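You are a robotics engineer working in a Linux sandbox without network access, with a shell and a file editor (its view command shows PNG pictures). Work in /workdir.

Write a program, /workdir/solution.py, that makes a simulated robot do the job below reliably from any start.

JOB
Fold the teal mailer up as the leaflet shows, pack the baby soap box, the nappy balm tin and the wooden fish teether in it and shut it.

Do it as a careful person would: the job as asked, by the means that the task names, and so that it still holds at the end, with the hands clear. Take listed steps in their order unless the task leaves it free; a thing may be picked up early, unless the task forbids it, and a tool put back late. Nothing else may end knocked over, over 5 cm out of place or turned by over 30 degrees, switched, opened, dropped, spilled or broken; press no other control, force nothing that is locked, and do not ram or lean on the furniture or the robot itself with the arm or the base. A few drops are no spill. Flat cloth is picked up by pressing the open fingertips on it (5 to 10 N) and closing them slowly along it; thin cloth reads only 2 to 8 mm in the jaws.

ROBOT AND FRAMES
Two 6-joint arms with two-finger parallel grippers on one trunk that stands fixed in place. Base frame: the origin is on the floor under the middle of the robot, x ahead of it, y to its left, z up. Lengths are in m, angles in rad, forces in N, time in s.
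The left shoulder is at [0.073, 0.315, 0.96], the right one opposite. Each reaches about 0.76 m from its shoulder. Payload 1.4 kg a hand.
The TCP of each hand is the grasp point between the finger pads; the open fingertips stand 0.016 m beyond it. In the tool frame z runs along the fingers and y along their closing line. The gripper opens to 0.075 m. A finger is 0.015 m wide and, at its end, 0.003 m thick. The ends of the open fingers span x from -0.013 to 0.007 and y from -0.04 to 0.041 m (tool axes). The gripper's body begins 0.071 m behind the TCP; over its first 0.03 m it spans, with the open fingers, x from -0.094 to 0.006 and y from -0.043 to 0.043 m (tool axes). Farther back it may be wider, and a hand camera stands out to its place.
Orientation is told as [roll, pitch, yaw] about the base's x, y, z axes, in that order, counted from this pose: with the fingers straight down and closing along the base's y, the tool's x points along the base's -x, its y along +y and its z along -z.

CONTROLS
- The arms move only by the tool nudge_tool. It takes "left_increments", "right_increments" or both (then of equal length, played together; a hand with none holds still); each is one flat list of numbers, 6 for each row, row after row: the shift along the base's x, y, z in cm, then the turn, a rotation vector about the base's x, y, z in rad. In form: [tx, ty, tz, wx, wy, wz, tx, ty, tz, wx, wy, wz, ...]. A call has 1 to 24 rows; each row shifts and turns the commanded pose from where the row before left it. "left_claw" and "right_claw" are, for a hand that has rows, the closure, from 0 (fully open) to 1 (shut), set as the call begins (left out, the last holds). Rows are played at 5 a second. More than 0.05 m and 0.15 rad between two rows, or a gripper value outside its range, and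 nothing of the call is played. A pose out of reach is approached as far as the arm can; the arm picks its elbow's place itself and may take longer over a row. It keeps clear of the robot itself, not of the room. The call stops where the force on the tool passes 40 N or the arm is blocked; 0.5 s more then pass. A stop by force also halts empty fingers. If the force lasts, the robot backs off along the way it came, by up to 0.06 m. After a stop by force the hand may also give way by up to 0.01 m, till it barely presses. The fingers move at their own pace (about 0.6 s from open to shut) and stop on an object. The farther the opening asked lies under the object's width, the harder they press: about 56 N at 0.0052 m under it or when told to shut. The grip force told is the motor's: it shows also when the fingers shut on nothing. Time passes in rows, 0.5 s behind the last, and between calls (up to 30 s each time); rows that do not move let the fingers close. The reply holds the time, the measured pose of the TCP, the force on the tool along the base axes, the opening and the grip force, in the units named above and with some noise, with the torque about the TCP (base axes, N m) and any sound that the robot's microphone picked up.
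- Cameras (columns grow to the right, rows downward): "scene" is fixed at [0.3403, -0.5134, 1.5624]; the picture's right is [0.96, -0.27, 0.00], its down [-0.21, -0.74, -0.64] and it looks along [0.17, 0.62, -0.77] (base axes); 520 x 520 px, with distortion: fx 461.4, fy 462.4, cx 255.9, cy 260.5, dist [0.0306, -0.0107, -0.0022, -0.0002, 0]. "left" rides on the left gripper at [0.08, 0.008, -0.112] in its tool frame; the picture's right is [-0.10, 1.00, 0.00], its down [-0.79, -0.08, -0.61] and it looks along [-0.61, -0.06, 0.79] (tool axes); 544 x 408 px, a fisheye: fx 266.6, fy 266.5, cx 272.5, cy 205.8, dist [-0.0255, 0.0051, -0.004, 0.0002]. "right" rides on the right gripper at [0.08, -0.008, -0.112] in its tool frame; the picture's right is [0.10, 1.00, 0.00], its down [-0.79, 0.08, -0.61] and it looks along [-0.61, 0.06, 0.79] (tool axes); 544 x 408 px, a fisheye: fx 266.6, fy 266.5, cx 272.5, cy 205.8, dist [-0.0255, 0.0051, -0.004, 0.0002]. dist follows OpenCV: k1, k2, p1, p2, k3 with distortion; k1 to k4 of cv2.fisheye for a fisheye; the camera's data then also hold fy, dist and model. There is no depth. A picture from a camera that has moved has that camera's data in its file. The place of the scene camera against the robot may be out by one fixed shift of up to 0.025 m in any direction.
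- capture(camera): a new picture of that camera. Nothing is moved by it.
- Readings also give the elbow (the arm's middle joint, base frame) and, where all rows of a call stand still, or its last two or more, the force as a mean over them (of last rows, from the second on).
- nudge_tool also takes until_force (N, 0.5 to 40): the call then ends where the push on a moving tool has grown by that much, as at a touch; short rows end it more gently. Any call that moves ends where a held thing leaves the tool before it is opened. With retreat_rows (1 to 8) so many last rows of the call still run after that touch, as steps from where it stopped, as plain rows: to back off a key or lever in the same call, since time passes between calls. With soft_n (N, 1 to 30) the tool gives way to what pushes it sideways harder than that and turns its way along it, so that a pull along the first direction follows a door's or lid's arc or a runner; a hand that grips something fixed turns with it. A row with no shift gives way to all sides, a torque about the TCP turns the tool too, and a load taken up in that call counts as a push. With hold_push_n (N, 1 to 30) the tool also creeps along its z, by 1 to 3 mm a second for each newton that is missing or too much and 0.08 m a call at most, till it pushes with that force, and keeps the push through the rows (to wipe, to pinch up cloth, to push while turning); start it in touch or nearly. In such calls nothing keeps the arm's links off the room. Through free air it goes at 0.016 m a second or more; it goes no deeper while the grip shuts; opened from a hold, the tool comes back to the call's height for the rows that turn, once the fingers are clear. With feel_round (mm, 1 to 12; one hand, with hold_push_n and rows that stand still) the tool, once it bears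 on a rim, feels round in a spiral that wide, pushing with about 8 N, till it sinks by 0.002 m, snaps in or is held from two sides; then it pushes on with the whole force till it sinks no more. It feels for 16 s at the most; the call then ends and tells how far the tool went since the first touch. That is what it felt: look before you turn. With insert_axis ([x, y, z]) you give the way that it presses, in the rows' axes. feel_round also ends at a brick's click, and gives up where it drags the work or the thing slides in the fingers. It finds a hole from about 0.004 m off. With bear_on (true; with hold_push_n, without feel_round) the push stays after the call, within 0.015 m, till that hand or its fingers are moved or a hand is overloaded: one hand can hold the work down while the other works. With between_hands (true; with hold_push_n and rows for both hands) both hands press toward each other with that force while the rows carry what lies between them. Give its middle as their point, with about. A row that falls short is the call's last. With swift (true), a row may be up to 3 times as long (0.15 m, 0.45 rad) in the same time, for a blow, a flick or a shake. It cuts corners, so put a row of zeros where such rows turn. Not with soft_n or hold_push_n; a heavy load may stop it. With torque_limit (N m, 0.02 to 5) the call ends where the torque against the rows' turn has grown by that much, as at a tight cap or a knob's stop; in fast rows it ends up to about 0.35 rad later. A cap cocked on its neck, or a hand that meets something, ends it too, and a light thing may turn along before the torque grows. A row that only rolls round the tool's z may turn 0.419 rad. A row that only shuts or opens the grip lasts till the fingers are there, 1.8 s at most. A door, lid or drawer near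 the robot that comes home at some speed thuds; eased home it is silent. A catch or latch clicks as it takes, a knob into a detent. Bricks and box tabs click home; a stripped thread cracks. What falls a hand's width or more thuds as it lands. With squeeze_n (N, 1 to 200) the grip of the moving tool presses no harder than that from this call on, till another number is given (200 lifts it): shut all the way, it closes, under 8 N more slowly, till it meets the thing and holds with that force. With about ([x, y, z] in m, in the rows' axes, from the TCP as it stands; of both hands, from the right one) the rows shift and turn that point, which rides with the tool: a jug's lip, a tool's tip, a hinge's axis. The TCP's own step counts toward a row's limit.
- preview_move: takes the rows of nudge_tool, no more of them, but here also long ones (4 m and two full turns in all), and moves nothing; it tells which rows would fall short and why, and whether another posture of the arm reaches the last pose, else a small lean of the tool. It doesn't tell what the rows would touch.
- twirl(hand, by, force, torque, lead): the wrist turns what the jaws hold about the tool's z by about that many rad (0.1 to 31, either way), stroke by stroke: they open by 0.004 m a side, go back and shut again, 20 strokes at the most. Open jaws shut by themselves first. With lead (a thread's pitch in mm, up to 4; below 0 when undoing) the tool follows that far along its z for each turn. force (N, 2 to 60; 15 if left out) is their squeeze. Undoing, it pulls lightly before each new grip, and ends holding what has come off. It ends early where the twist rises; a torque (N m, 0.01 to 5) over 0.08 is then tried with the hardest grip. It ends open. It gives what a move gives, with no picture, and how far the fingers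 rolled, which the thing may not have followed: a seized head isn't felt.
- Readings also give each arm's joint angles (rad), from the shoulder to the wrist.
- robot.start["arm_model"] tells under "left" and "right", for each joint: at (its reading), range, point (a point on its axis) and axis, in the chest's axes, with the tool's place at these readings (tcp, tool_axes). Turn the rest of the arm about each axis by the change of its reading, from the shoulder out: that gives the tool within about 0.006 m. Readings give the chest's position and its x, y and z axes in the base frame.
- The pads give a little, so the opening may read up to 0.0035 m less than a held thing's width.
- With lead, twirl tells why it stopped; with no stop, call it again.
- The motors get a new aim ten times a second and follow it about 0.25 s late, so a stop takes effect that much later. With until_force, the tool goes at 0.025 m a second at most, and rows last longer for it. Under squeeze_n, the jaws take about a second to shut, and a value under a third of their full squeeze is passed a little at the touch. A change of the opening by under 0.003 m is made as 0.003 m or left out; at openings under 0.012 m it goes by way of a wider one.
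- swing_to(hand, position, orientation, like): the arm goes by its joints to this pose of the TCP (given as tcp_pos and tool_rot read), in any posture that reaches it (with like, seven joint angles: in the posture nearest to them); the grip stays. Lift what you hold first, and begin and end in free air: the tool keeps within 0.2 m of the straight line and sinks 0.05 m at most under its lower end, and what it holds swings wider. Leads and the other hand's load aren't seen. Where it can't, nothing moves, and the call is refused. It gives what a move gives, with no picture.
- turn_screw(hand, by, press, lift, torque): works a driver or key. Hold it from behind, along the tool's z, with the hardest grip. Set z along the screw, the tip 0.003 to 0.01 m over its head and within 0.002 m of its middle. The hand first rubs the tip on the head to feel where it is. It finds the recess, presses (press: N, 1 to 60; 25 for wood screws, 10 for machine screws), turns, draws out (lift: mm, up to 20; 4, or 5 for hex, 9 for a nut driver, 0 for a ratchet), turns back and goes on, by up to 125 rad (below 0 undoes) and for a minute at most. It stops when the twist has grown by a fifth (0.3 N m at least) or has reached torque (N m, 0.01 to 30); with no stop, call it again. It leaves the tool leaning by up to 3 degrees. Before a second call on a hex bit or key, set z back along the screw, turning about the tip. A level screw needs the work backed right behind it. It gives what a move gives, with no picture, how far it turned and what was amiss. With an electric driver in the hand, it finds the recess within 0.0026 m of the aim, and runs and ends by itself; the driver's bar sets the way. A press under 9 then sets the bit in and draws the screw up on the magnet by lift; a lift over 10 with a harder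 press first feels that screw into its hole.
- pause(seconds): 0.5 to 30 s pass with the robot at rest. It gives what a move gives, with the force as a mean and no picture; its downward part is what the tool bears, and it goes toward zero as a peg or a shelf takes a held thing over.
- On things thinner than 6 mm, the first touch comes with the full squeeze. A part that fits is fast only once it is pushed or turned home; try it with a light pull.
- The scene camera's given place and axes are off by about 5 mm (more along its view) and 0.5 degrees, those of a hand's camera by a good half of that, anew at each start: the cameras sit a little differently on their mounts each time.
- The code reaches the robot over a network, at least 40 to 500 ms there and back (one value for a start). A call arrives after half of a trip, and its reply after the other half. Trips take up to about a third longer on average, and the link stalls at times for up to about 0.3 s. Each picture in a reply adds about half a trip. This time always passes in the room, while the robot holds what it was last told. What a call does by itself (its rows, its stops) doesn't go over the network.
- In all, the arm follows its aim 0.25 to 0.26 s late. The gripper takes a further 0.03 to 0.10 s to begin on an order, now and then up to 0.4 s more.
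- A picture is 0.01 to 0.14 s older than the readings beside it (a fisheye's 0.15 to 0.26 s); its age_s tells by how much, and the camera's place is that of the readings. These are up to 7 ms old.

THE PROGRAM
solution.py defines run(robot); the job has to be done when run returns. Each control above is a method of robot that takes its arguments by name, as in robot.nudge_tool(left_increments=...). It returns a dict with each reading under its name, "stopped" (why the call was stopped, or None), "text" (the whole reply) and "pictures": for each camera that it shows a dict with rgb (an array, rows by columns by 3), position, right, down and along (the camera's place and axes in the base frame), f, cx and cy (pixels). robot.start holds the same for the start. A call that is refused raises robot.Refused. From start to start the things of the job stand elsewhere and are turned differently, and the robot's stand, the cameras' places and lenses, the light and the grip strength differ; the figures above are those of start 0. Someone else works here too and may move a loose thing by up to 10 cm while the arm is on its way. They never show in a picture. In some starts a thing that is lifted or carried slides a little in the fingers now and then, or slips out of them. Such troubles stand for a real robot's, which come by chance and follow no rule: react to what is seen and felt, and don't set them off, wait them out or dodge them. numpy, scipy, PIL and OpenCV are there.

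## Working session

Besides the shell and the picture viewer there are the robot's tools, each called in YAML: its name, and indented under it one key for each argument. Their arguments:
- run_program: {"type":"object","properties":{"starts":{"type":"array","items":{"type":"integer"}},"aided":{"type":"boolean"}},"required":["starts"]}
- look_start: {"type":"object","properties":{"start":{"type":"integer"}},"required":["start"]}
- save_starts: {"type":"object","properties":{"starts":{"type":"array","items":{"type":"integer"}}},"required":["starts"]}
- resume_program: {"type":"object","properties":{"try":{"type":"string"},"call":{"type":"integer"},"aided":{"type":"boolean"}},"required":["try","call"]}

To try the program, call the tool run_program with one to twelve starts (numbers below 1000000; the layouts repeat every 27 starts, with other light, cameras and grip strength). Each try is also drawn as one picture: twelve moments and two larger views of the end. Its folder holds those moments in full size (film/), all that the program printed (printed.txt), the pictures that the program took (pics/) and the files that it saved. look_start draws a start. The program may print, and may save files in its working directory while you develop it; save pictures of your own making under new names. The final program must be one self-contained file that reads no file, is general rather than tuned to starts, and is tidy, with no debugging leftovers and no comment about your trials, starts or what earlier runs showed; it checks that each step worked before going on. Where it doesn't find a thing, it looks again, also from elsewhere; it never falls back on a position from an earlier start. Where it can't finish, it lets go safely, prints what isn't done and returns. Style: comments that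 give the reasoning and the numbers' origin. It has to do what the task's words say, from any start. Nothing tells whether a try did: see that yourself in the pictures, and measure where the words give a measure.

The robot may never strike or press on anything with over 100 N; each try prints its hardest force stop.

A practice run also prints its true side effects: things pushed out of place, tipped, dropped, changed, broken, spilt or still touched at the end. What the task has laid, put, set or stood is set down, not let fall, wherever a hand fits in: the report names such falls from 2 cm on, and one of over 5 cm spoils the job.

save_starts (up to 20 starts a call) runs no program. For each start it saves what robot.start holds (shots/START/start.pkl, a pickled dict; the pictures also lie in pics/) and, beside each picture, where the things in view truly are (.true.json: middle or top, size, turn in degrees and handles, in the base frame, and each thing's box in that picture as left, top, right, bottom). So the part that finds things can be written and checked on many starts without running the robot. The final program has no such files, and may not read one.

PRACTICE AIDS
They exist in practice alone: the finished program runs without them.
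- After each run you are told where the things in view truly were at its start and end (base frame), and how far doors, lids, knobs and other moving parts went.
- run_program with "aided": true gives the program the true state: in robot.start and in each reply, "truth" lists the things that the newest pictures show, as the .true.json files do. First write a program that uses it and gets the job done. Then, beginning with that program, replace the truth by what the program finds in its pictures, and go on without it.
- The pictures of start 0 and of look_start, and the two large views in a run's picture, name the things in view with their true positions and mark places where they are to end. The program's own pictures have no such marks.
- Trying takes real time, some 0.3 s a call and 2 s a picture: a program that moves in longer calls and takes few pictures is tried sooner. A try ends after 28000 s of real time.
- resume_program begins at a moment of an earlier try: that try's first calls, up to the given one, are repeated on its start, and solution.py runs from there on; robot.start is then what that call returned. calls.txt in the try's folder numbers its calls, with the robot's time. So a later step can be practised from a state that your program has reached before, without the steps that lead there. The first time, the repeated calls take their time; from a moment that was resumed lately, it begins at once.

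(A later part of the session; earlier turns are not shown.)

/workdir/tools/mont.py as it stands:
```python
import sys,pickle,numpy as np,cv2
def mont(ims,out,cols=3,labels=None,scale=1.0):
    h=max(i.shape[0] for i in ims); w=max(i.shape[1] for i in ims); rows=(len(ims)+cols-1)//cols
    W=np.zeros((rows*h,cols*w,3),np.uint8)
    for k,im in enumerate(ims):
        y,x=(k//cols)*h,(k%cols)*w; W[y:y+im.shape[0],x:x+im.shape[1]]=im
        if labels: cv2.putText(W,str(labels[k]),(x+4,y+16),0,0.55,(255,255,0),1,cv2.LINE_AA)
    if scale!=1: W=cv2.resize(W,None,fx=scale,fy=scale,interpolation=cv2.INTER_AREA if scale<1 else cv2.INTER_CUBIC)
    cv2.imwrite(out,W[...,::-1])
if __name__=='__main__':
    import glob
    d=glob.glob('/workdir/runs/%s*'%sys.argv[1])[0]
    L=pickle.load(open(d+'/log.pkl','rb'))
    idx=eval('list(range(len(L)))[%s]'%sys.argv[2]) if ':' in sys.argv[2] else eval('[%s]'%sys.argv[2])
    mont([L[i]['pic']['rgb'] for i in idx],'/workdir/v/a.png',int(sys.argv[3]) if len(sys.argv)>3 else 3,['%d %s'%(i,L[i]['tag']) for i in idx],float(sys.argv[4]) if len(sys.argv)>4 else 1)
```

```bash
cd /workdir; cat src/p5_table.py src/p9_run.py src/dev.py src/x_all.py src/x_t.py
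```

```text
# ------------------------------------------------------------------- getting the table ready

# The fingers hide what lies beyond them, so the far part of the table takes a leaning hand.
LOOKOUTS = [pose((360, -50, 230), -90), pose((370, 70, 220), -90, 22),
            pose((210, -50, 240), -90), pose((220, 70, 240), -90, 22), pose((500, 0, 220), -90, 15)]
# Postures like those of the folding, turned far enough to tell each joint's error from the rest.
POSTURES = [pose((130, -50, 200), -90), pose((60, 0, 130), -90), pose((110, 40, 85), -90, 40, 20),
            pose((150, 60, 75), -90, 0, 60), pose((40, 130, 75), -90, 30, 80),
            pose((60, 40, 90), -135, 20), pose((100, 100, 75), -20, 35),
            pose((60, -50, 75), 0, 30, -55), pose((30, 60, 170), 0, 25, -10)]
GRIP_LEVEL = 5   # fingertips this far above a thing's foot
PACK_LEAN = 28   # lifts the gripper's broad back over the mailer's back wall


def sight_blank(rig, hand):
    """Measure the flat blank from where the hand is, if that is over it, or from the lookouts."""
    for lookout in [None] * bool(hand.goal()[0, 3] < 230) + POSTURES[:1] + LOOKOUTS[2::-1]:
        if lookout is not None:
            rig.other(hand).rest()
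            hand.rise(130)
            hand.fly(hand.fixed(lookout))
        if rig.calibration.sight(hand, rig.view(hand)):
            return rig.calibration.blank
    raise Failed('the flat mailer is not to be seen')


def calibrate(rig):
    for hand in rig.hands:
        hand.fly(REST, jaws=0)
    for hand in rig.hands:
        hand.fly(hand.fixed(POSTURES[0]))
        x, y, _ = apply(sight_blank(rig, hand), MIDDLE)
        rig.box = on_table(np.clip(x - 45, 370, 420), np.clip(y, -60, 80), -90)
        seen = 0
        for M in POSTURES[1:]:
            if hand.margin(M) > 0:
                hand.fly(M)
                seen += rig.calibration.sight(hand, rig.view(hand))
        hand.rest()
        if seen < 4:
            raise Failed('too few pictures calibrate the %s arm' % hand.name)
    # Far enough out to lie on the table, as it did, and near enough to be reached.
    rig.box = on_table(np.clip(x - 90, 378, 410), 0, -90)


def apart(rig, thing, M):
    """How far M is from the nearest other thing; soap and fish pass for each other in a picture."""
    return min([norm((M - other.pose)[:2, 3]) for other in rig.things
                if other is not thing and other.pose is not None] + [np.inf])


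def find_things(rig):
    """Look from one lookout after another until each thing has been seen."""
    for lookout in LOOKOUTS:
        for hand in rig.hands:
            sought = [thing for thing in rig.things if thing.pose is None]
            if sought and hand.margin(hand.fixed(lookout)) > 0:
                hand.rise(130)
                hand.fly(hand.fixed(lookout), jaws=0)
                view = rig.view(hand)
                hand.rest()
                near = np.array([500, view.pose[1, 3], TABLE])
                hits = [(*thing.seek(view, near, 290), thing) for thing in sought]
                for score, M, thing in sorted(hits, key=lambda hit: -hit[0]):
                    if score > 0.88 and apart(rig, thing, M) > 45:
                        thing.pose = M
    for thing in rig.things:
        if thing.pose is None:
            raise Failed('the %s is not to be seen' % thing.name)


def hand_for(rig, point):
    return rig.left if point[1] > rig.box[1, 3] else rig.right


def best_grip(hand, thing, leans):
    """A grip across the thing's narrow side that is well within reach, or None."""
    M = hand.to_own(thing.pose)
    grips = [(min(0.3, hand.margin(G, shift(G, 0, 0, 70))) - abs(lean - PACK_LEAN) / 500
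              - abs(wrap(azimuth + 90)) / 5000, G)
             for azimuth in (range(0, 360, 15) if thing.round else yaw_of(M) + np.array([0, 180]))
             for lean in leans for G in [pose(M[:3, 3] + (0, 0, GRIP_LEVEL), azimuth, lean)]]
    margin, G = max(grips, key=lambda grip: grip[0])
    return G if margin > 0.04 else None


def pull_pose(hand, thing):
    """Fingertips on a thing's top, leaning to the shoulder; past 43 degrees the pads lift off."""
    M = hand.to_own(thing.pose)
    way = (hand.to_own(at(hand.arm.points[0])) - M)[:3, 3]
    azimuth = np.degrees(np.arctan2(way[1], way[0]))
    return max((pose(apply(M, (x, 0, thing.HEIGHT + 3)), azimuth, lean)
                for lean in (38, 43) for x in (0, -24, 24)),
               key=lambda M: min(0.1, hand.margin(M)))


def pull_closer(hand, thing):
    M = pull_pose(hand, thing)
    way = 70 * rz(yaw_of(M))[:, 0]
    hand.fly(shift(M, 0, 0, 40), jaws=12)
    M = hand.touch(M, 6)
    hand.move((shift(M, *way), (0, 0, -6)), step=6)
    hand.move(shift(M, *way + (0, 0, 40)))
    thing.pose = shift(thing.pose, *hand.axes() @ (0.8 * way))


def sight_thing(rig, hand, thing, G):
    """Look from just above the grip G, or more steeply if glare hides the thing; has it stayed?"""
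    was, thing.pose = thing.pose, None
    for lookout in shift(G, 0, 0, 70), pose(G[:3, 3] + (0, 0, 100), yaw_of(G), -8):
        if hand.margin(lookout) > 0:
            hand.fly(lookout, jaws=75)
            score, M = thing.seek(rig.view(hand), was[:3, 3], 130)
            moved = norm((M - was)[:3, 3])
            # A weak match is believed if it falls just where the thing was seen before.
            if score > np.interp(moved, [5, 15], [0.45, 0.88]) and apart(rig, thing, M) > 45:
                thing.pose = M
                return moved < 12
    return False


def pick(rig, thing, leans):
    """Take the thing up, after a last look from close by. Return the hand, or None."""
    for _ in range(10):
        if thing.pose is None:
            find_things(rig)
        hand = hand_for(rig, thing.pose[:3, 3])
        G = best_grip(hand, thing, leans)
        if G is None and len(leans) == 1:
            return None
        rig.other(hand).rest()
        hand.rise(75)
        if not sight_thing(rig, hand, thing, pull_pose(hand, thing) if G is None else G):
            continue
        G = best_grip(hand, thing, leans)
        if G is None:
            if len(leans) > 1:
                pull_closer(hand, thing)
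            continue
        if norm(turn_between(G, hand.goal())) > 0.2:
            hand.fly(shift(G, 0, 0, 70))
        hand.move(shift(G, 0, 0, 30), G, step=12)
        if hand.force()[2] < 9:  # more would be a finger standing on the thing
            hand.grip(0, squeeze_n=20)
            if abs(hand.opening() - thing.width) < 9:
                rig.carried = hand, thing, inverse(hand.aim) @ thing.pose
                return hand
            hand.grip(75, squeeze_n=200)
    raise Failed('the %s could not be picked up' % thing.name)


def release(rig):
    """Open the carrying hand just enough, and note where that leaves the thing."""
    hand, thing, in_hand = rig.carried
    M, rig.carried = hand.place() @ in_hand, None
    thing.pose = on_table(*M[:2, 3], yaw_of(M))
    hand.grip(thing.width + 12, squeeze_n=200)


def stroke(blank, goal, share):
    """The blank's pose a share of the way to the goal, turning about its middle."""
    return blend(blank @ at(MIDDLE), goal @ at(MIDDLE), share) @ inverse(at(MIDDLE))


def room_for(rig, thing, M, swept):
    """How far a thing at M stays from the folding hands, the sliding blank and the other things."""
    rim = apply(M, np.c_[thing.outline, np.zeros(len(thing.outline))])
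    u, v, _ = apply(inverse(rig.box), rim).T
    # The gripper's body comes down to the things' height up to 335 mm beside the side walls.
    return min(np.maximum(np.abs(u) - np.where(v < 90, 335, 270), v - 300).min(),
               np.linalg.norm(rim[:, None] - swept, axis=2).min() - 25, apart(rig, thing, M) - 95)


def parking_grip(rig, hand, thing, swept, lean):
    """The grip at the free place nearest the middle, where the table is surest to be, or None."""
    for y in range(280, 520, 15):
        for x in range(565, 400, -30):
            M = on_table(x, -y * hand.flip[0, 0], 0)
            G = pose(hand.to_own(M)[:3, 3] + (0, 0, GRIP_LEVEL), -90, lean)
            if room_for(rig, thing, M, swept) > 8 and hand.margin(G, shift(G, 0, 0, 70)) > 0.04:
                return G
    return None


def park(rig, thing, swept):
    """Move a thing to a free place, lying so that it is easy to take. It is carried low."""
    hand = pick(rig, thing, (-12, 0, 14, PACK_LEAN, 40))
    G = parking_grip(rig, hand, thing, swept, -np.degrees(np.arcsin(hand.goal()[2, 0])))
    if G is not None:
        hand.rise(35)
        hand.fly(shift(G, 0, 0, 30))
        hand.move(G)
    release(rig)
    hand.rise(75)


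def make_room(rig):
    """Park what lies in the way or is hard to take; tell whether anything was moved."""
    rims = np.vstack([EDGE_POINT[::3], block(range(-80, 81, 40), range(-80, 241, 40), [0])])
    swept = np.vstack([apply(stroke(rig.calibration.blank, rig.box, t), rims)
                       for t in np.linspace(0, 1, 13)])
    moved = False
    for thing in sorted(rig.things, key=lambda thing: thing.pose[0, 3]):
        hand = hand_for(rig, thing.pose[:3, 3])
        if best_grip(hand, thing, [PACK_LEAN]) is None or room_for(rig, thing, thing.pose, swept) < 0:
            if parking_grip(rig, hand, thing, swept, PACK_LEAN) is not None:
                attempt(rig, park, thing, swept)
                moved = True
    return moved


def press_poses(hand, blank, turn, moves):
    """Fingertip poses 80 mm from the blank's middle, as it is slid by `moves` and turned."""
    shares, arm = np.linspace(-0.5, 0.5, 6), 80 * hand.axes()[:, 0]
    points = [hand.to_own(at(apply(blank, MIDDLE) + (t + 0.5) * moves + rz(turn * t) @ arm))[:3, 3]
              for t in shares]
    azimuths = -90 + hand.flip[0, 0] * turn * shares  # the pads would brake the turn otherwise
    # The hand leads and the fingertips trail: pushed ahead, they would dig in or skip.
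    u, v, _ = (points[-1] - points[0]) / norm(points[-1] - points[0])
    return max(([pose((*p[:2], 2 * HALF), azimuth, back - 20 * v, side + 8 * u)
                 for p, azimuth in zip(points, azimuths)]
                for back, side in ((4, 4), (14, 4), (14, 18), (28, 18), (28, 35))),
               key=lambda path: min(0.12, hand.margin(path[0], path[-1], shift(path[-1], 0, 0, 50))))


def drag(rig, turn, moves):
    """One stroke with both hands' fingertips pressed on the blank."""
    paths = {hand: press_poses(hand, rig.calibration.blank, turn, moves) for hand in rig.hands}
    for hand in rig.hands:
        hand.rise(75)
    rig.play({hand: hand.plan(hand.arc(shift(path[0], 0, 0, 45)), 35)
              for hand, path in paths.items()}, dict.fromkeys(rig.hands, 0))
    for hand, path in paths.items():
        level = hand.touch(path[0], 7)[2, 3] - path[0][2, 3]
        path = [shift(M, 0, 0, level) for M in path]
        ways = np.gradient([M[:3, 3] for M in path], axis=0)
        # The soft wrists have to be led by about the friction that they will meet.
        paths[hand] = [(M, 4 * way / norm(way) - (0, 0, 7)) for M, way in zip(path, ways)]
        paths[hand] += [(path[-1], (0, 0, -3)), shift(path[-1], 0, 0, 40)]
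    rig.play({hand: hand.plan(keys, 6) for hand, keys in paths.items()}, {})
    rig.play({hand: hand.plan(hand.arc(hand.fixed(pose((140, -30, 150), -90, 5))), 30)
              for hand in rig.hands}, {})


def slide_blank(rig):
    """Clear the way, and drag the blank to the working place stroke by stroke."""
    find_things(rig)
    for _ in range(16):
        blank = sight_blank(rig, rig.right)
        moves = apply(rig.box, MIDDLE) - apply(blank, MIDDLE)
        turn = wrap(yaw_of(rig.box) - yaw_of(blank))
        if make_room(rig):
            continue
        if norm(moves) < 12 and abs(turn) < 3:
            rig.box = blank
            return
        if moves[0] > 25:  # it has crept towards the table's edge: first push it back
            turn = 0
        share = 1 / max(1, abs(turn) / 40, norm(moves) / 120)  # the hands have to stay apart
        turn, moves = share * turn, share * moves
        drag(rig, 1.3 * turn, 1.1 * moves)  # the fingertips slip by about that much
        rig.calibration.blank = shift(blank @ about(MIDDLE, rz(turn)), *moves)
        rig.calibration.forget_blank()
    raise Failed('the mailer could not be slid into place')


# ------------------------------------------------------------------------------ the whole job

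def let_go(rig):
    """Set down what is carried, open both hands and take them clear."""
    if rig.carried:
        hand, thing, _ = rig.carried
        if abs(hand.opening() - thing.width) < 12:
            hand.move(shift(hand.goal(), 0, 0, GRIP_LEVEL + 2 - hand.goal()[2, 3]), until_force=10)
        release(rig)
    for hand in rig.hands:
        hand.restart()
        hand.grip(max(25, hand.opening()))
        hand.rise(min(hand.goal()[2, 3] + 60, 200))
    for hand in rig.hands:
        hand.rest()


def attempt(rig, step, *arguments, tries=3):
    """Do a step; where its checks fail, let go and begin it again."""
    for left in range(tries - 1, -1, -1):
        try:
            return step(rig, *arguments)
        except Failed as why:
            if not left:
                raise
            print('%s: %s; trying again' % (step.__name__, why))
            let_go(rig)


STEPS = [('calibrate the arms', calibrate),
         ('slide the mailer into reach', slide_blank),
         ('lift the lid wing', lift_wing),
         ('raise the back wall', raise_back),
         ('raise the front wall', raise_front),
         ('fold in the left ears', fold_ears, 'left'),
         ('lock the left side wall', roll_side, 'left'),
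         ('fold in the right ears', fold_ears, 'right'),
         ('lock the right side wall', roll_side, 'right')]


def run(robot):
    rig = Rig(robot)
    for _, step, *hands in STEPS:
        attempt(rig, step, *[getattr(rig, name) for name in hands])
# ---- development only
import pickle, os, sys, traceback, time
np.set_printoptions(suppress=True, precision=2, linewidth=200)
TRUE={'front wall':'front','back wall':'back','lid':'lid','tuck flap':'tuck'}
for _s in ('right','left'):
    for _k,_v in (('front ear','front ear'),('back ear','back ear'),('outer wall','outer'),('wall top','top'),('inner wall','inner'),('lid wing','wing')): TRUE[_s+' '+_k]=_v+' '+_s
def short(n): return ''.join(w[0] for w in n.split()) if ' ' in n else n[:5]
class Spy:
    def __init__(s,robot):
        s.robot=robot; s.start=robot.start; s.Refused=robot.Refused; s.n=0; s.log=[]; s.ang={}; s.seen={}; s.box=None; s.tilt=0; s.items={}; s.last=robot.start; s.note(robot.start)
    def note(s,r):
        ang={}; piv={}; B=None
        for t in r.get('truth') or []:
            n=t['name'][12:]
            if t['name']=='teal mailer': B=on_table(*(1000*np.array(t['centre'][:2])),t['yaw']); s.tilt=t['tilt']
            elif n in TRUE and t['name'].startswith('teal'): ang[TRUE[n]]=t['now']; piv[TRUE[n]]=1000*np.array(t['pivot'])
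            elif 'yaw' in t and 'centre' in t: s.items[t['name'].split()[1]]=np.r_[1000*np.array(t['centre']),t['yaw'],t['tilt']]
        if B is not None and s.tilt<2:
            ks=[k for k in ('front','back','outer left','outer right') if k in piv]
            if len(ks)>2:
                A=np.array([[0,0]]+[PANELS[k][1][:2] for k in ks]); C=np.array([B[:2,3]]+[piv[k][:2] for k in ks]); y=np.degrees(np.angle((((C-C.mean(0))@[1,1j])*((A-A.mean(0))@[1,1j]).conj()).sum()))
                B=on_table(*(C.mean(0)-rz(y)[:2,:2]@A.mean(0)),y)
        if B is not None: s.box=B
        s.ang.update(ang); s.seen=ang
    def __getattr__(s,f):
        def call(**a):
            r=getattr(s.robot,f)(**a); s.n+=1; s.note(r)
            if f=='capture': s.log.append(dict(n=s.n,cam=a['camera'],pic=r['pictures'][a['camera']],r={k:v for k,v in s.last.items() if k not in('pictures','truth')},box=s.box,tilt=s.tilt,ang=dict(s.ang),seen=dict(s.seen),items=dict(s.items),tag=''))
            elif f!='preview_move':
                s.last=r; extra=[l for l in r['text'].split('\n') if not l.startswith(('time_s','left_','right_','chest','left joints','right joints','stops so far'))]
                if extra: say('   !',s.n,' | '.join(extra)[:200])
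            return r
        return call
_view=Rig.view
def _logged(s,hand):
    v=_view(s,hand); s.robot.log[-1].update(pose=v.pose,clear=np.packbits(v.clear),q=hand.joints(),mount=hand.mount,errors=hand.arm.errors.copy(),place=hand.place(),guess=(s.box,dict(s.angles)),tag=[f.name for f in traceback.extract_stack() if f.name not in('_logged','view','look','measure','_measure')][-1]); return v
Rig.view=_logged
def dump(spy):
    for l in spy.log:
        if not isinstance(l['pic']['rgb'],bytes): l['pic']=dict(l['pic'],rgb=cv2.imencode('.png',l['pic']['rgb'])[1].tobytes())
    pickle.dump(dict(start={k:v for k,v in spy.start.items() if k not in('pictures',)},log=spy.log),open('log.pkl','wb'))
# ---- staged runner with checkpoints
LOG=open('log.txt','w',buffering=1)
def say(*a): print(*a,file=LOG)
SPY=None
def gauge(M): return SPY.G@M
def rel(A,B):
    d=inverse(A)@B; return '(%.0f %.0f %.1f)'%(d[0,3],d[1,3],yaw_of(d))
def wrapf(owner,name,after):
    f=getattr(owner,name) if not isinstance(owner,dict) else owner[name]
    def g(*a,**k):
        r=f(*a,**k); after(r,*a,**k); return r
    g.__name__=name
    if isinstance(owner,dict): owner[name]=g
    else: setattr(owner,name,g)
def _sight(r,c,h,v):
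    if SPY.box is not None and c.blank is not None:
        if SPY.stage=='calibrate': SPY.G=c.blank@inverse(SPY.box)
        say('#%d sight'%SPY.n,h.name,r,'surprise %.0f'%c.surprise,'err',rel(gauge(SPY.box),c.blank),'mid',apply(c.blank,MIDDLE)[:2].round(),'yaw %.1f'%yaw_of(c.blank))
wrapf(Calibration,'sight',_sight)
def _seek(r,t,v,near,radius):
    x=SPY.items.get(t.name.split()[1]); say("#%d seek"%SPY.n,t.name.split()[1],radius,'%.2f'%r[0],r[1][:2,3].round(),'err',rel(gauge(on_table(x[0],x[1],x[3])),r[1]) if x is not None else '?')
wrapf(Thing,'seek',_seek)
wrapf(Hand,'touch',lambda r,h,M,n: say('#%d touch'%SPY.n,h.name,r[:3,3].round(1),'F',h.force().round()))
wrapf(globals(),'pick',lambda r,g,t,l: say('#%d picked'%SPY.n,t.name,r and round(r.opening(),1)))
wrapf(globals(),'release',lambda r,g: say('#%d released'%SPY.n))
ORACLE=False; PEEK=False
def state(names=None):
    S=SPY; return ' '.join('%s=%d%s'%(short(k),round(v),'' if k in S.seen else '?') for k,v in S.ang.items() if abs(v)>2 and (names is None or k in names))
_look=look
def look(rig,hand,spreads,*a,**k):
    S=SPY; who=traceback.extract_stack()[-2].name
    try: fit=_look(rig,hand,spreads,*a,**k)
    except Failed as e:
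        say('#%d look FAILED'%S.n,who,e,state()); raise
    l=S.log[-1]; l['spreads']=spreads; l['G']=S.G; l['slide']=k.get('slide',8)
    if S.box is not None:
        S.capture(camera='scene'); S.log.pop(); l.update(box=S.box,ang=dict(S.ang),seen={**l['seen'],**S.seen},tilt=S.tilt)
        say('#%d look'%l['n'],who,hand.name,'%d/%d'%(fit.matched.sum(),len(fit.matched)),'err',rel(gauge(S.box),rig.box),'moved',rel(l['guess'][0],rig.box),' '.join('%s %d/%d%s'%(short(h),round(rig.angles[h]),round(S.ang.get(h,0)),'' if h in l['seen'] else '?') for h in spreads),'| off:',' '.join('%s %d/%d'%(short(h),rig.angles.get(h,0),v) for h,v in S.ang.items() if h not in spreads and abs(rig.angles.get(h,0)-v)>6),'tilt %d'%S.tilt if S.tilt>1 else '')
        if ORACLE: rig.box=gauge(S.box); rig.angles.update(S.ang)
    else: say('#%d look'%l['n'],who,hand.name,'%d/%d'%(fit.matched.sum(),len(fit.matched)),'moved',rel(l['guess'][0],rig.box),' '.join('%s %d'%(short(h),round(rig.angles[h])) for h in spreads))
    return fit
def _good(r,f,share):
    if traceback.extract_stack()[-3].name=='raise_front':
        M=f.error@f.box; say('#%d tipped'%SPY.n,'%d/%d'%(f.matched.sum(),len(f.matched)),'tilt %.0f/%.0f'%(np.degrees(np.arccos(M[2,2])),SPY.tilt),M[:3,3].round(),gauge(SPY.box)[:2,3].round() if SPY.box is not None else '',state())
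wrapf(Fit,'good',_good)
_play=Rig.play
def _played(s,paths,jaws,**o):
    try: _play(s,paths,jaws,**o)
    finally:
        if SPY.stage in PEEK_IN or TRACE:
            f=[f for f in traceback.extract_stack() if f.name not in('_played','move','grip','travel','fly','follow','rise','pinch','withdraw','g','rest')][-1]
            if f.name not in('touch','press_on','look') and SPY.stage not in('calibrate','slide_blank'):
                x=''
                if SPY.stage in PEEK_IN and SPY.box is not None:
                    SPY.capture(camera='scene'); SPY.log[-1]['tag']='%s:%d'%(f.name,f.lineno); x=state(WATCH)+' box'+rel(s.box,gauge(SPY.box))+(' tilt %d'%SPY.tilt if SPY.tilt>1 else '')
                say('  #%d %s:%d'%(SPY.n,f.name,f.lineno),*['%s %s lag %s F %s op %.1f'%(h.name[0],h.tip().round().astype(int),(h.goal()[:3,3]-h.tip()).round().astype(int),h.force().round().astype(int),h.opening()) for h in paths],x)
Rig.play=_played
PEEK_IN=(); TRACE=True; WATCH=None
nm=lambda s: '_'.join([s[1].__name__,*map(str,s[2:])])
def staged(robot,until=None,steps=None):
    global SPY
    SPY=spy=Spy(robot); spy.G=np.eye(4); first=0; r=robot.start; D='/workdir/v/st2/'; os.makedirs(D,exist_ok=True); t0=time.time()
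    key=lambda r: np.r_[r['time_s']/2000,r['left_tcp_pos'],r['right_tcp_pos'],r['left_tool_rot'],r['right_tool_rot']]
    if r['time_s']>0:
        d,f=min((norm(np.array([float(x) for x in f[:-4].split('_')])-key(r)),f) for f in os.listdir(D)); say('resume',d)
        stage,state,spy.G,spy.n,ang,spy.items,box=pickle.load(open(D+f,'rb')); spy.ang={**ang,**spy.ang}; spy.box=box if spy.box is None else spy.box
        rig=Rig.__new__(Rig); make=lambda c,d: (lambda o: (o.__dict__.update(d),o)[1])(c.__new__(c))
        rig.__dict__.update(state['rig']); rig.robot=spy; rig.reply=r; rig.left,rig.right=rig.hands=tuple(make(Hand,dict(h,rig=rig,arm=make(Arm,h['arm']))) for h in state['hands'])
        rig.calibration=make(Calibration,dict(state['cal'],hands=rig.hands)); rig.things=[make(Thing,t) for t in state['things']]
        first=[nm(s) for s in STEPS].index({'fold_left':'fold_ears_left'}.get(stage,stage))
    else: rig=Rig(spy)
    try:
        for step in [('',f) for f in steps] if steps else STEPS[first:]:
            spy.stage=nm(step)
            if step is not STEPS[first] and not steps:
                rig.call('pause',seconds=.5)
                state=dict(rig={k:v for k,v in rig.__dict__.items() if k not in('robot','reply','left','right','hands','calibration','things')},hands=[dict({k:v for k,v in h.__dict__.items() if k!='rig'},arm=h.arm.__dict__) for h in rig.hands],cal={k:v for k,v in rig.calibration.__dict__.items() if k!='hands'},things=[t.__dict__ for t in rig.things])
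                pickle.dump((nm(step),state,spy.G,spy.n,spy.ang,spy.items,spy.box),open(D+'_'.join('%.4f'%x for x in key(rig.reply))+'.pkl','wb'))
            say('==== %s at call %d, t=%.0f, real %.0f'%(nm(step),spy.n,rig.reply['time_s'],time.time()-t0))
            if nm(step)==until: break
            attempt(rig,step[1],*[getattr(rig,n) for n in step[2:]],tries=TRIES)
        print('ok',spy.n)
    except Exception as e:
        say(traceback.format_exc()); print('FAILED in',spy.stage,spy.n,repr(e)[:150])
        for c in ('scene','left','right'): spy.capture(camera=c)
    dump(spy)
TRIES=1
ORACLE=True; PEEK_IN=('roll_side_left','roll_side_right'); WATCH=[n+s for n in ('outer','top','inner') for s in(' left',' right')]+['back']
def run(robot): staged(robot)
ORACLE=True; TRACE=False
def test(rig):
    h=rig.left; S=SPY
    def see(t): S.capture(camera='scene'); say(t,h.tip().round(),h.force().round(),state(['back','lid','front','back ear left']),rel(rig.box,gauge(S.box)))
    see('start')
    def B(a): return pose(apply(panel('back',a),(85,54+46,-4)),-90,0,60)
    h.fly(pose((190,40,80),-90,5,45),jaws=0); h.move(pose((190,110,45),-90,0,60),pose((150,110,45),-90,0,60),pose((85,100,40),-90,0,60),step=15); see('behind')
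    for a in (93,105,120):
        h.move(*[B(x) for x in np.linspace(70,a,5)],step=6); see('push %d'%a)
        h.move(*[B(x) for x in np.linspace(a,65,5)],step=6); see('rest')
    h.move(*[B(x) for x in np.linspace(70,120,5)],step=6); rig.call('pause',seconds=15); see('held 15 s')
    h.move(*[B(x) for x in np.linspace(a,65,5)],step=6); see('rest'); rig.call('pause',seconds=20); see('20 s later')
def run(robot): staged(robot,steps=[test])
```

```bash
cd /workdir; cat tools/steps.py | cut -c1-260; cat v/close_ok.py | cut -c1-260
```

```text
from mo import *
def park(h):
    M=at((230,-60,170),att(-70,15,10)); h.travel(M if h.name=='right' else mirror(M))
def frame(u,v,az): return T(Rz(az),(u,v,0))
def scoop(j,h,F,length,rise,R,n=10,keys=''):
    """F: frame on the hinge, x towards the free edge, z up; the edge is rubbed upward"""
    def P(a,r,z=0): a=np.radians(a); return T(F[:3,:3]@R,app(F,[r*np.cos(a),0,r*np.sin(a)+z]))
    def f(a,n): a=np.radians(a); return F[:3,:3]@[-n*np.cos(a),0,-n*np.sin(a)]
    h.travel(P(0,length+9,40),op=0); z=h.touch(P(0,length+9),3)[2,3]
    h.move((P(0,length-2,z),f(0,3)+[0,0,-3]),step=3); j.say('edge',h); r=(inv(F)@h.now())[0,3]
    h.goal=P(0,r,z); h.move((P(0,r,z),f(0,n)+[0,0,-2])); j.say('loaded',h)
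    h.move(*[(P(a,r,z),f(a,n)) for a in np.linspace(0,rise,6)[1:]],step=3); j.say('lifted',h,keys)
    h.move(P(rise,r+10,z),step=6); h.move(P(rise,r+14,z+20))
def polar(F,a,r,R,y=0): a=np.radians(a); return T(F[:3,:3]@R,app(F,[r*np.cos(a),y,r*np.sin(a)]))
def tilt(phi): return T(p=(0,54,0))@T(Rx(-phi))@T(p=(0,-54,0))
def PF(F,lean=30,u=45,r=36): return panel('F',dict(F=F))@at((u,-54-r,0),att(0,lean,-90))
def WG(B,lid,w,back,d=20): return panel('wR',dict(B=B,lid=lid,wR=w))@at((92.3+d+12,168,0),att(-90,back,90))@T(p=(0,0,12))
def rebase(j,Mb):
    j.Mnow=Mb; j.sync()
def place(x,y,yaw): return T(rz(np.radians(yaw)),(x,y,.74))
def sd(h,M): return M if h.name=='right' else mirror(M)
def EF(a,F=90,r=36,z=22,off=-4): return at(app(panel('eFR',dict(F=F,eFR=a)),(99.8+r,-54-z,off)),att(-90,np.interp(a,[0,165],[25,-5]),45))
def EB(a,B=90,r=36,z=22,off=-4):
    k=[0,45,90,135,165]; return at(app(panel('eBR',dict(B=B,eBR=a)),(99.8+r,54+z,off)),att(-90,np.interp(a,k,[0,10,25,40,45]),np.interp(a,k,[48,46,40,25,20])))
def CH(o,t,i,side,op=0,s=38,v=-10,back=15,off=-3):
    """inner finger's tip on the inner wall's outer face, s from its hinge"""
    p=app(panel('iR',dict(oR=o,tR=t,iR=i)),(168.1+s,v,off)); R=att(-90,back,side)
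    return T(R,p+R[:,1]*np.sign(R[0,1])*op/2)
def ST(u,z,v=-10,back=20,side=0): return at((u,v,z),att(-90,back,side))
def ears(j,h,B=78):
    S=lambda M: sd(h,M); s=h.name[0].upper(); K='F B eF%s eB%s'%(s,s)
    h.travel(S(shift(EF(-25),20,0,70)),op=0); h.move(S(EF(-25)),step=15)
    h.move(*[S(EF(x)) for x in np.linspace(0,172,9)],step=10); j.snap('scene'); j.say('front',h,K)
    h.move(S(EF(130)),S(EF(100)),S(EF(75)),S(shift(EF(70),20,0,60)),step=15); j.snap('scene'); j.sync()
    h.travel(S(at((180,40,80),att(-90,5,45))),S(shift(EB(-45,B,z=26,r=36),40,15,30))); h.move(S(EB(-45,B,z=26,r=36)),step=15); j.snap(h.name); j.say('at',h,K)
    h.move(*[S(EB(x,B+4)) for x in np.linspace(-25,172,11)],step=10); j.snap('scene'); j.say('back',h,K)
    h.move(S(EB(130,B)),S(EB(100,B)),S(EB(70,B)),step=15); j.snap('scene'); j.say('off',h,K)
def upright(j,h):
    S=lambda M: sd(h,M); A=att(-90,0,60)
    h.move(S(at((135,45,40),A)),S(at((135,85,40),A)),S(at((85,83,45),A)),step=15); h.move(S(at((85,62,46),A)),(S(at((85,58,46),A)),(0,-3,0)),step=6); j.snap('scene'); j.say('push',h,'F B lid')
    h.move(S(at((85,64,46),A)),step=2); j.snap('scene'); j.say('ease',h,'F B lid'); h.move(S(at((85,74,45),A)),step=2); j.snap('scene'); j.say('ease',h,'F B lid'); h.move(S(at((140,78,55),A)),step=15); j.snap('scene'); j.say('up',h,'F B lid')
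def chain(j,h,g):
    S=lambda M: sd(h,M); s=h.name[0].upper(); K='F B eF{0} eB{0} o{0} t{0} i{0}'.format(s); sg=1 if s=='R' else -1
    G=T(g.goal[:3,:3],g.tip()); g.goal=G; Hd=lambda ph: T(p=(-sg*105,0,0))@T(Ry(-sg*ph))@T(p=(sg*105,0,0))@G
    h.travel(S(at((250,-10,70),att(-90,10,45)))); h.move(S(at((242,-10,7),att(-90,10,45))))
    g.move((Hd(4),(0,0,-10)),(Hd(8),(0,0,-10))); j.snap('scene'); j.snap(h.name,'rolled'); j.say('rolled',g,K); print([ (t['centre'],t['tilt']) for t in j.log[-1]['truth'] if t['name']=='teal mailer'])
    h.move(S(at((208,-10,7),att(-90,10,45))),S(at((208,-10,17),att(-90,10,45)))); g.move((Hd(4),(0,0,-10)),(Hd(0),(0,0,-20))); j.snap('scene'); j.say('flat',g,K); j.sync()
    h.move(S(CH(25,0,0,45)),S(CH(40,0,0,40))); j.snap('scene'); j.say('40',h,K)
    h.move(S(CH(55,0,0,30,44)),op=44,step=7)
    h.move(S(CH(75,0,0,25,44)),S(CH(92,0,0,20,44))); j.snap('scene'); j.say('90',h,K)
    def see(tag): j.snap('scene'); j.say(tag,h,K)
    h.move(S(CH(92,0,0,30,44,8)))
    h.move(S(CH(92,30,0,25,44,8)),S(CH(92,60,3,15,44,8)),S(CH(90,90,8,5,44,8)),S(CH(90,130,10,0,44,8)),step=3); see('t')
    h.move(S(CH(90,115,20,0,44,20)),S(CH(90,100,40,0,44,34)),step=5); see('s34')
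    finish(j,h)
def finish(j,h):
    S=lambda M: sd(h,M); s=h.name[0].upper(); K='F B eF{0} eB{0} o{0} t{0} i{0}'.format(s); sg=1 if s=='R' else -1
    def see(tag): j.snap('scene'); j.say(tag,h,K)
    h.move(S(ST(83,22))); h.move(S(ST(91,20)),op=27,step=4); see('27')
    for u,op in ((96,17),(100,10)):
        h.move(S(ST(u,20)),op=op,step=4)
    see('10'); print(j.r[h.name+'_opening']); p=h.tip(); j.snap(h.name,'squeezed')
    h.grip(26); see('open'); h.move(at(p+[0,0,64],att(-90,20,0)),step=20); h.grip(2); see('up')
    P=h.touch(at((p[0]-sg*1,0,64),att(-90,10,0)),12); see('12')
    h.move((P,(0,0,-22))); see('22'); h.move(shift(P,0,0,30)); see('off')
def swap(j,h,g):
    """h takes the front wall from g"""
    g.grip(24); g.back(50); park(g); j.snap('scene'); j.sync()
    G=lambda r: sd(h,PF(88,r=r)); h.travel(G(95),op=30); h.move(G(36)); h.grip(0); print(j.r[h.name+'_opening']); h.touch(G(36),10); j.snap('scene'); j.say('held',h,'F B'); j.sync()
def front(j,L,R,pv=85,B=80):
    K='B lid wR F'
    R.travel(at((190,-30,190),att(0,25,-20)),op=64); j.snap('scene'); j.sync(); j.say('free',R,K)
    def D(phi): return T(p=(0,pv,0))@T(Rx(-phi))@T(p=(0,-pv,0))
    A=att(180,15,45); A2=att(180,25,20)
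    def lidp(phi,off,A,lid=-27): return T(A,(D(phi)@panel('lid',dict(B=B,lid=lid))@[0,190,off,1])[:3])
    L.move(shift(L.goal,0,0,12)); L.travel(at((0,10,90),A),lidp(0,45,A)); L.move(*[lidp(p,3,interp(T(A),T(A2),p/45)[:3,:3]) for p in (0,10,20,30,45)],step=8); j.snap('scene','tip'); j.say('tipped',L,K)
    print([ (t['centre'],t['tilt']) for t in j.log[-1]['truth'] if t['name']=='teal mailer'])
    G=lambda k: D(45)@PF(0,30,45,32+k)
    R.travel(G(60)); j.snap('right','prefork'); R.move(G(0)); j.snap('right','fork'); R.grip(0); print(j.r['right_opening']); j.snap('scene','pinch'); j.say('pinch',R,K)
    if j.r['right_opening']<.001: raise Abort()
    L.back(50); L.travel(at((-200,30,200),att(200,20,20)))
    rebase(j,place(.41,0,-90)); H=lambda phi,F,z=0,r=36: shift(tilt(phi)@PF(F,r=r),0,0,z)
    R.move(H(45,0,25),H(35,25,20),H(22,55,12),H(8,80,8),H(0,90,12)); j.snap('scene','F'); j.say('F',R,K)
    P=R.touch(H(0,90),8); r=P[2,3]-1.4; print('r',r)
    R.move((H(0,105,r=r),(0,2,-8)),(H(0,118,r=r),(0,4,-8)),step=6); j.say('over',R,K)
    R.move((H(0,90,r=r),(0,0,-10))); j.snap('scene','held'); j.snap('left','held'); j.say('held',R,K+' eBR eBL')
def settle(h,n):
    h.goal=h.now(); h.f=-h.force(); f=n; p=h.tip()
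    for k in range(5):
        M=T(h.goal[:3,:3],np.r_[p[:2],h.tip()[2]]); h.move((M,(0,0,-f))); print('  settle',np.round(h.tip()),np.round(h.force()))
        e=n-h.force()[2]
        if abs(e)<3: break
        f=np.clip(f+.6*e,n-8,n+10)
def item(j,name):
    j.snap('scene')
    for l in j.log[::-1]:
        for t in l['truth']:
            if t['name']==name: return 1000*app(inv(j.Mb),t['centre']),t['yaw']-np.degrees(np.arctan2(j.Mb[1,0],j.Mb[0,0]))
    j.snap('left'); j.snap('right'); return item(j,name)
def pack(j,h,name,u,az=-90,lean=28):
    h.travel(shift(h.goal,0,0,max(0,110-h.goal[2,3])))
    for k in range(2):
        p,a=item(j,name); p[2]=5
        b,lean=max([(b,l) for l in (28,0) for b in (range(0,360,15) if 'tin' in name else (a,a+180))],key=lambda x:min(.3+x[1]/1000,h.reach(at(p,att(*x)),at(p+[0,0,100],att(*x)))))
        G=at(p,att(b,lean)); print(name,np.round(p),round(b),h.reach(G)); h.fly(shift(G,0,0,70),op=75); j.snap(h.name,'item')
    h.move(G,step=15); h.grip(0,squeeze_n=20); print(j.r[h.name+'_opening']); w=1000*j.r[h.name+'_opening']
    h.travel(shift(G,0,0,100))
    if lean<18:
        p=np.array([-230 if h.name=='left' else 230,-10,5]); G=at(p,att(az,lean)); h.fly(shift(G,0,0,80)); h.move(G,step=15); h.grip(w+14); lean=28; G=at(p,att(az,lean)); h.move(G); h.grip(0); h.travel(shift(G,0,0,100))
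    D=at((u,3,10),att(az,lean)); h.fly(sd(h,at((240,-40,110),att(az,lean)))); h.travel(shift(D,0,-30,100)); j.snap(h.name,'over'); j.sync(); h.move(shift(D,0,0,70)); h.move(D,step=15); j.say('down',h); h.grip(w+12,squeeze_n=200); h.move(shift(D,0,0,60),shift(D
def LF(lid): return panel('lid',dict(B=89,lid=lid))@T(p=(0,111.9,0))
def LP(lid,u,s,n,back=60,skew=0): return LF(lid)@at((u,s,n),Ry(-skew)@att(0,back,90))
def WS(w,op,lid=8,d=38,s=58,back=62,skew=0):
    a=np.radians(w); M=LP(lid,92.3+d*np.cos(a)+3*np.sin(a),s,d*np.sin(a)-3*np.cos(a),back,skew); y=M[:3,1]*np.sign(M[:3,1]@LF(lid)[:3,2])
    return shift(M,*(-y*op/2))
def TK(t,lid=8,u=20,a=40):
    return at(app(panel('tuck',dict(B=89,lid=lid,tuck=t)),(u,216.6+a,-3)),att(-90,np.interp(t,[0,60,130],[15,20,45]),15))
def wallhold(j,h,n=14):
    M=sd(h,at((100,-22,61),att(-90,10,35))); h.fly(shift(M,0,0,40),op=0); h.touch(M,n)
def wing(j,h,pinch):
    S=lambda M: sd(h,M); K='lid wL wR tuck'
    h.fly(S(WS(-14,50,d=80)),op=50); h.move(S(WS(-28,50,d=40))); j.snap(h.name,'wing0'); j.say('behind',h,K)
    h.move(*[S(WS(w,50)) for w in (0,25,50,75,100)]); j.snap('scene'); j.say('w100',h,K)
    h.move(S(WS(125,50)),S(WS(145,50))); j.snap('scene'); j.say('w145',h,K)
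    h.move(S(LP(8,66,54,6,62)),op=16,step=5); j.snap('scene'); j.say('op16',h,K)
    if pinch: h.move(S(LP(8,76,52,2,62))); h.grip(0); print(j.r[h.name+'_opening']); j.snap('scene'); j.say('pinch',h,K)
def unwing(j,h):
    S=lambda M: sd(h,M); h.move(S(LP(8,84,56,14,62)),op=44); h.move(S(LP(8,125,70,20,62)),S(LP(8,170,100,30,62))); j.snap('scene'); j.say('free',h,'lid wL wR tuck')
def AP(lid,op,back=25,side=0,u=25,s=78):
    """rear finger's tip on the lid's back, s from its hinge"""
    R=att(0,back,side); y=R[:,1]*np.sign(R[1,1]); return T(R,app(LF(lid),(u,s,-3))-y*op/2)
def TQ(lid,t,a=42,u=25):
    """finger tip on the tuck's back"""
    return at(app(panel('tuck',dict(B=89,lid=lid,tuck=t)),(u,216.6+a,-3)),att(0,25,np.interp(lid+t,[0,60,130,185],[-3,-8,-25,-35])))
def lead(j,h,path,normal,f,tag,K,tol=5,top=10):
    """closed loop along path; the force is kept in the panel's axes"""
    for M,N in zip(path,normal):
        for _ in range(3):
            f=N.T@h.follow(M,N@f,top=top)
            if np.linalg.norm(h.e)<tol: break
        j.snap('scene'); j.say('%s e=%s f=%s'%(tag,np.round(h.e),np.round(f,1)),h,K)
    return f
def TN(lid,t): return panel('tuck',dict(B=89,lid=lid,tuck=t))[:3,:3]
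def TP(lid,t,u=15,a=12,back=25): return panel('tuck',dict(B=89,lid=lid,tuck=t))@at((u,216.6+a,0),att(0,back,90))
def toppinch(j,h,K='lid wL wR tuck'):
    S=lambda M: sd(h,M); j.snap('scene'); j.sync(); lid=j.ang['lid']; t=j.ang['tuck']; tt=max(t,10-lid)
    mid=app(panel('tuck',dict(B=89,lid=lid,tuck=t)),(25,216.6+30,0)); G=TP(lid,tt,25,12,30); G=shift(G,0,mid[1]-app(TP(lid,tt,25,30,30),(0,0,0))[1],0)
    h.fly(S(G@T(p=(0,0,-65))),op=64); h.move(S(G),step=15); j.snap(h.name,'fork'); j.say('fork',h,K)
    h.move(S(TP(lid,tt,25,12,30)),op=20); h.grip(0); print(j.r[h.name+'_opening']); j.snap('scene'); j.say('pinch',h,K)
    f=h.follow(S(TP(8,0,25,12,30)),np.zeros(3)); f=h.follow(h.goal,f); j.snap('scene'); j.say('up',h,K); return f
def letgo(j,h):
    h.grip(30); h.back(70)
def CL(lid,t,a,b,u=25):
    """both tips astride the corner: a down the tuck, b down the lid"""
    p=app(LF(lid),(u,104.7-b,-2)); q=app(panel('tuck',dict(B=89,lid=lid,tuck=t)),(u,216.6+a,-2)); d=p-q
    return at((p+q)/2,att(0,25,-np.degrees(np.arctan2(d[2],d[1])))),np.linalg.norm(d)
def LQ(lid,s=92,u=25): return at(app(LF(lid),(u,s,-3)),att(0,25,np.interp(lid,[0,40,80],[8,8,0])))
import sys; sys.path.insert(0,'/workdir/tools')
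from steps import *
@guarded
def run(j,L,R):
    j.snap('scene'); j.sync(); K='lid wL wR tuck'
    def see(tag,h=R): j.snap('scene'); j.say(tag,h,K)
    lid=j.ang['lid']
    M,op=CL(lid,67,42,30); print(op); R.move(shift(M,0,0,45),op=75); R.move(shift(M,0,-4,0)); see('on'); f=np.zeros(3)
    for l,t,a,b in ((42,75,40,30),(42,90,38,30),(43,108,37,30),(45,125,36,30),(52,125,36,30),(59,123,35,30),(66,118,32,30)):
        M,op=CL(l,t,a,b); R.move((M,f),op=op,step=6)
        for _ in range(3):
            f=R.follow(M,f,top=5)
            if np.linalg.norm(R.e)<4: break
        see('%d %d op%d e=%s f=%s'%(l,t,op,np.round(R.e),np.round(f,1)))
    j.snap('right'); j.snap('left')
    R.move(AP(69,50,side=-15,s=75),op=50,step=6); see('open'); R.move(AP(72,70,side=0,s=75),op=70,step=6); see('open')
    for l in (80,90): R.move(AP(l,70,s=78),step=6); see('down')
    R.move((R.goal,(0,0,-10))); see('press'); R.move(shift(R.goal,0,0,60)); see('off'); L.move(shift(L.goal,-10,0,60)); j.call('pause',seconds=5); see('end'); j.snap('right')
```

```bash
cd /workdir; ls runs | tail -20; cat runs/097_start13/log.txt | tail -40 | cut -c1-220; cat tools/sh.py tools/lg.py
```

```text
085_start13
085_start19
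085_start3
086_start21
086_start26
087_start26
088_start21
089_start1
089_start24
089_start26
090_start1
090_start13
090_start6
091_start13
092_start13
093_start13
094_start13
095_start13
096_start13
097_start13
  #326 fold_ears:1338 l [159 -31  69] lag [1 1 1] F [ 0  0 -2] op 0.0 
#329 look fold_ears left 292/317 err (1 2 0.0) moved (4 1 -0.3) front 87/88 back 81/81 lid -25/-26? fel 81/84 bel 81/82 | off:  
==== roll_side_left at call 331, t=499, real 59
  #333 roll_side:1361 l [250 -10  70] lag [0 0 0] F [-1 -3  0] op 0.0 back=81 box(0 0 0.0)
  #335 roll_side:1362 l [243  -9   8] lag [-1 -1 -1] F [ 0 -1  2] op 0.0 back=81 box(0 0 0.0)
  #337 roll_side:1363 r [ 54 -52  38] lag [-3 -1  5] F [-4  1  4] op 2.5 back=81 or=3 box(8 -0 0.2) tilt 3
  #339 roll_side:1364 l [210  -9  17] lag [-2 -1  0] F [ 1  3 -2] op 0.0 ol=3 back=81 or=3 box(9 -0 0.2) tilt 3
  #341 roll_side:1365 r [ 55 -53  36] lag [-10  -1  -1] F [ 8  0 26] op 2.5 il=3 tl=3 ol=7 back=81 box(10 -1 0.1)
  #343 roll_side:1367 l [187  -9  63] lag [-3 -1  2] F [ 2  2 -1] op 0.0 il=14 tl=15 ol=25 back=81 box(0 -1 0.1)
  #345 roll_side:1369 l [186  -9  72] lag [-2 -1  1] F [ 1 -2 -1] op 44.2 il=8 tl=11 ol=47 back=81 box(0 -1 0.1)
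  #347 roll_side:1370 l [126 -10  98] lag [-2  0 -1] F [1 1 0] op 44.2 il=6 tl=8 ol=85 back=80 box(0 -1 0.1)
#349 look roll_side left 285/304 err (2 1 -0.3) moved (2 0 -0.2) front 88/90 back 79/80 lid -25/-26? ol 85/85 | off:  
  #352 roll_side:1374 l [115 -10  96] lag [-2  0 -1] F [ 2 -2  1] op 22.2 il=4 tl=6 ol=87 back=80 box(-0 0 -0.1)
  #354 roll_side:1375 l [ 81 -10  68] lag [-4  0 -2] F [ 4 -3  3] op 22.2 il=24 tl=62 ol=90 back=81 box(-0 0 -0.1)
  #356 roll_side:1378 l [77 -8 66] lag [-1 -2 -9] F [ 0 -2 24] op 22.2 il=21 tl=75 ol=90 back=82 box(-0 0 -0.1)
  #358 roll_side:1379 l [80 -9 70] lag [-2 -1  2] F [1 0 0] op 22.2 il=15 tl=67 ol=90 back=82 box(-0 0 -0.1)
  #360 roll_side:1380 l [93 -8 73] lag [ 1 -2 -1] F [-3  3  0] op 54.2 il=17 tl=73 ol=81 back=82 box(-0 0 -0.1)
  #362 roll_side:1381 l [90 -8 54] lag [ 3 -2 -5] F [-1  1  5] op 54.2 il=35 tl=76 ol=84 back=83 box(-1 0 -0.1)
  #364 roll_side:1382 l [91 -9 39] lag [ 3 -1 -4] F [0 0 2] op 44.2 il=47 tl=84 ol=87 back=84 box(-1 0 -0.3)
  #366 roll_side:1384 l [83 -9 24] lag [ 0 -1 -2] F [-2  1  1] op 44.5 il=48 tl=91 ol=89 back=84 box(-1 0 -0.3)
  #368 roll_side:1386 l [92 -8 21] lag [-1 -2 -1] F [-2  1  1] op 26.5 il=63 tl=95 ol=90 back=85 box(-1 0 -0.3)
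   ! 369 stopped in row 2 (left hand): the held thing left the tool; the commanded pose is now the measured one
  #371 roll_side:1386 l [96 -9 20] lag [ 0 -1  0] F [0 2 2] op 17.3 il=95 tl=76 ol=89 back=86 box(-1 0 -0.3)
  #373 roll_side:1386 l [ 98 -10  20] lag [2 0 0] F [-1  1  4] op 11.0 il=111 tl=69 ol=90 back=86 box(-1 0 -0.3)
  #375 roll_side:1388 l [ 98 -11  19] lag [2 1 1] F [0 0 0] op 26.0 il=96 tl=70 ol=89 back=86 box(-1 0 -0.3)
  #377 roll_side:1389 l [ 98 -14  80] lag [0 4 3] F [ 1 -1 -2] op 26.0 il=60 tl=52 ol=52 back=85 box(-1 0 -0.3)
  #379 roll_side:1390 l [ 98 -12  81] lag [1 2 2] F [ 1 -1 -1] op 2.0 il=60 tl=52 ol=52 back=85 box(-1 0 -0.3)
#385 touch left [93.3 -2.  64.8] F [-2.  2. 12.]
  #387 roll_side:1392 l [93 -4 92] lag [0 2 3] F [-2  4 -1] op 2.0 il=60 tl=50 ol=52 back=85 box(-1 0 -0.4)
#390 look roll_side left 114/176 err (3 2 0.3) moved (2 2 -0.3) back 85/85 lid -28/-26 ol 90/52? tl 90/50 il 90/60 | off: bel 90/82 
Traceback (most recent call last):
  File "solution.py", line 1567, in staged
    attempt(rig,step[1],*[getattr(rig,n) for n in step[2:]],tries=TRIES)
    ~~~~~~~^^^^^^^^^^^^^^^^^^^^^^^^^^^^^^^^^^^^^^^^^^^^^^^^^^^^^^^^^^^^^
  File "solution.py", line 1421, in attempt
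    return step(rig, *arguments)
  File "solution.py", line 1397, in roll_side
    raise Failed('the%s side wall has not locked' % side)
<run_path>.Failed: the left side wall has not locked

from lg import *
from mont import mont
import sys
st,log=load(sys.argv[1]); ns=eval('[%s]'%sys.argv[2]) if ':' not in sys.argv[2] else [l['n'] for l in log if int(sys.argv[2].split(':')[0])<=l['n']<=int(sys.argv[2].split(':')[1])]
L=[l for l in log if l['n'] in ns]
mont([l['pic']['rgb'] for l in L],'../v/a.png',int(sys.argv[3]) if len(sys.argv)>3 else 3,['%d %s %s'%(l['n'],l['cam'],l['tag']) for l in L],float(sys.argv[4]) if len(sys.argv)>4 else 1)
from core import *
import pickle,glob,time
np.set_printoptions(suppress=True,precision=3,linewidth=220)
def load(run):
    d=pickle.load(open(glob.glob('/workdir/runs/%s*/log.pkl'%run if '_' not in run else '/workdir/runs/%s/log.pkl'%run)[0],'rb'))
    for l in d['log']:
        if isinstance(l['pic']['rgb'],bytes): l['pic']['rgb']=cv2.imdecode(np.frombuffer(l['pic']['rgb'],np.uint8),1)
    return d['start'],d['log']
def view_of(l,pose=None):
    v=View(l['pic'],l['pose'] if pose is None else pose); v.clear=np.unpackbits(l['clear'])[:v.teal.size].reshape(v.teal.shape); return v
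def draw(f,scale=1):
    v=f.view; im=v.rgb.copy(); im[v.clear==0]//=2
    if scale!=1: im=cv2.resize(im,None,fx=scale,fy=scale,interpolation=cv2.INTER_CUBIC)
    for p,m in zip(getattr(f,'pixels',[]),f.matched): cv2.circle(im,tuple(np.int32((p+.5)*scale)),1,(255,255,0) if m else (255,0,0),-1)
    return im
```

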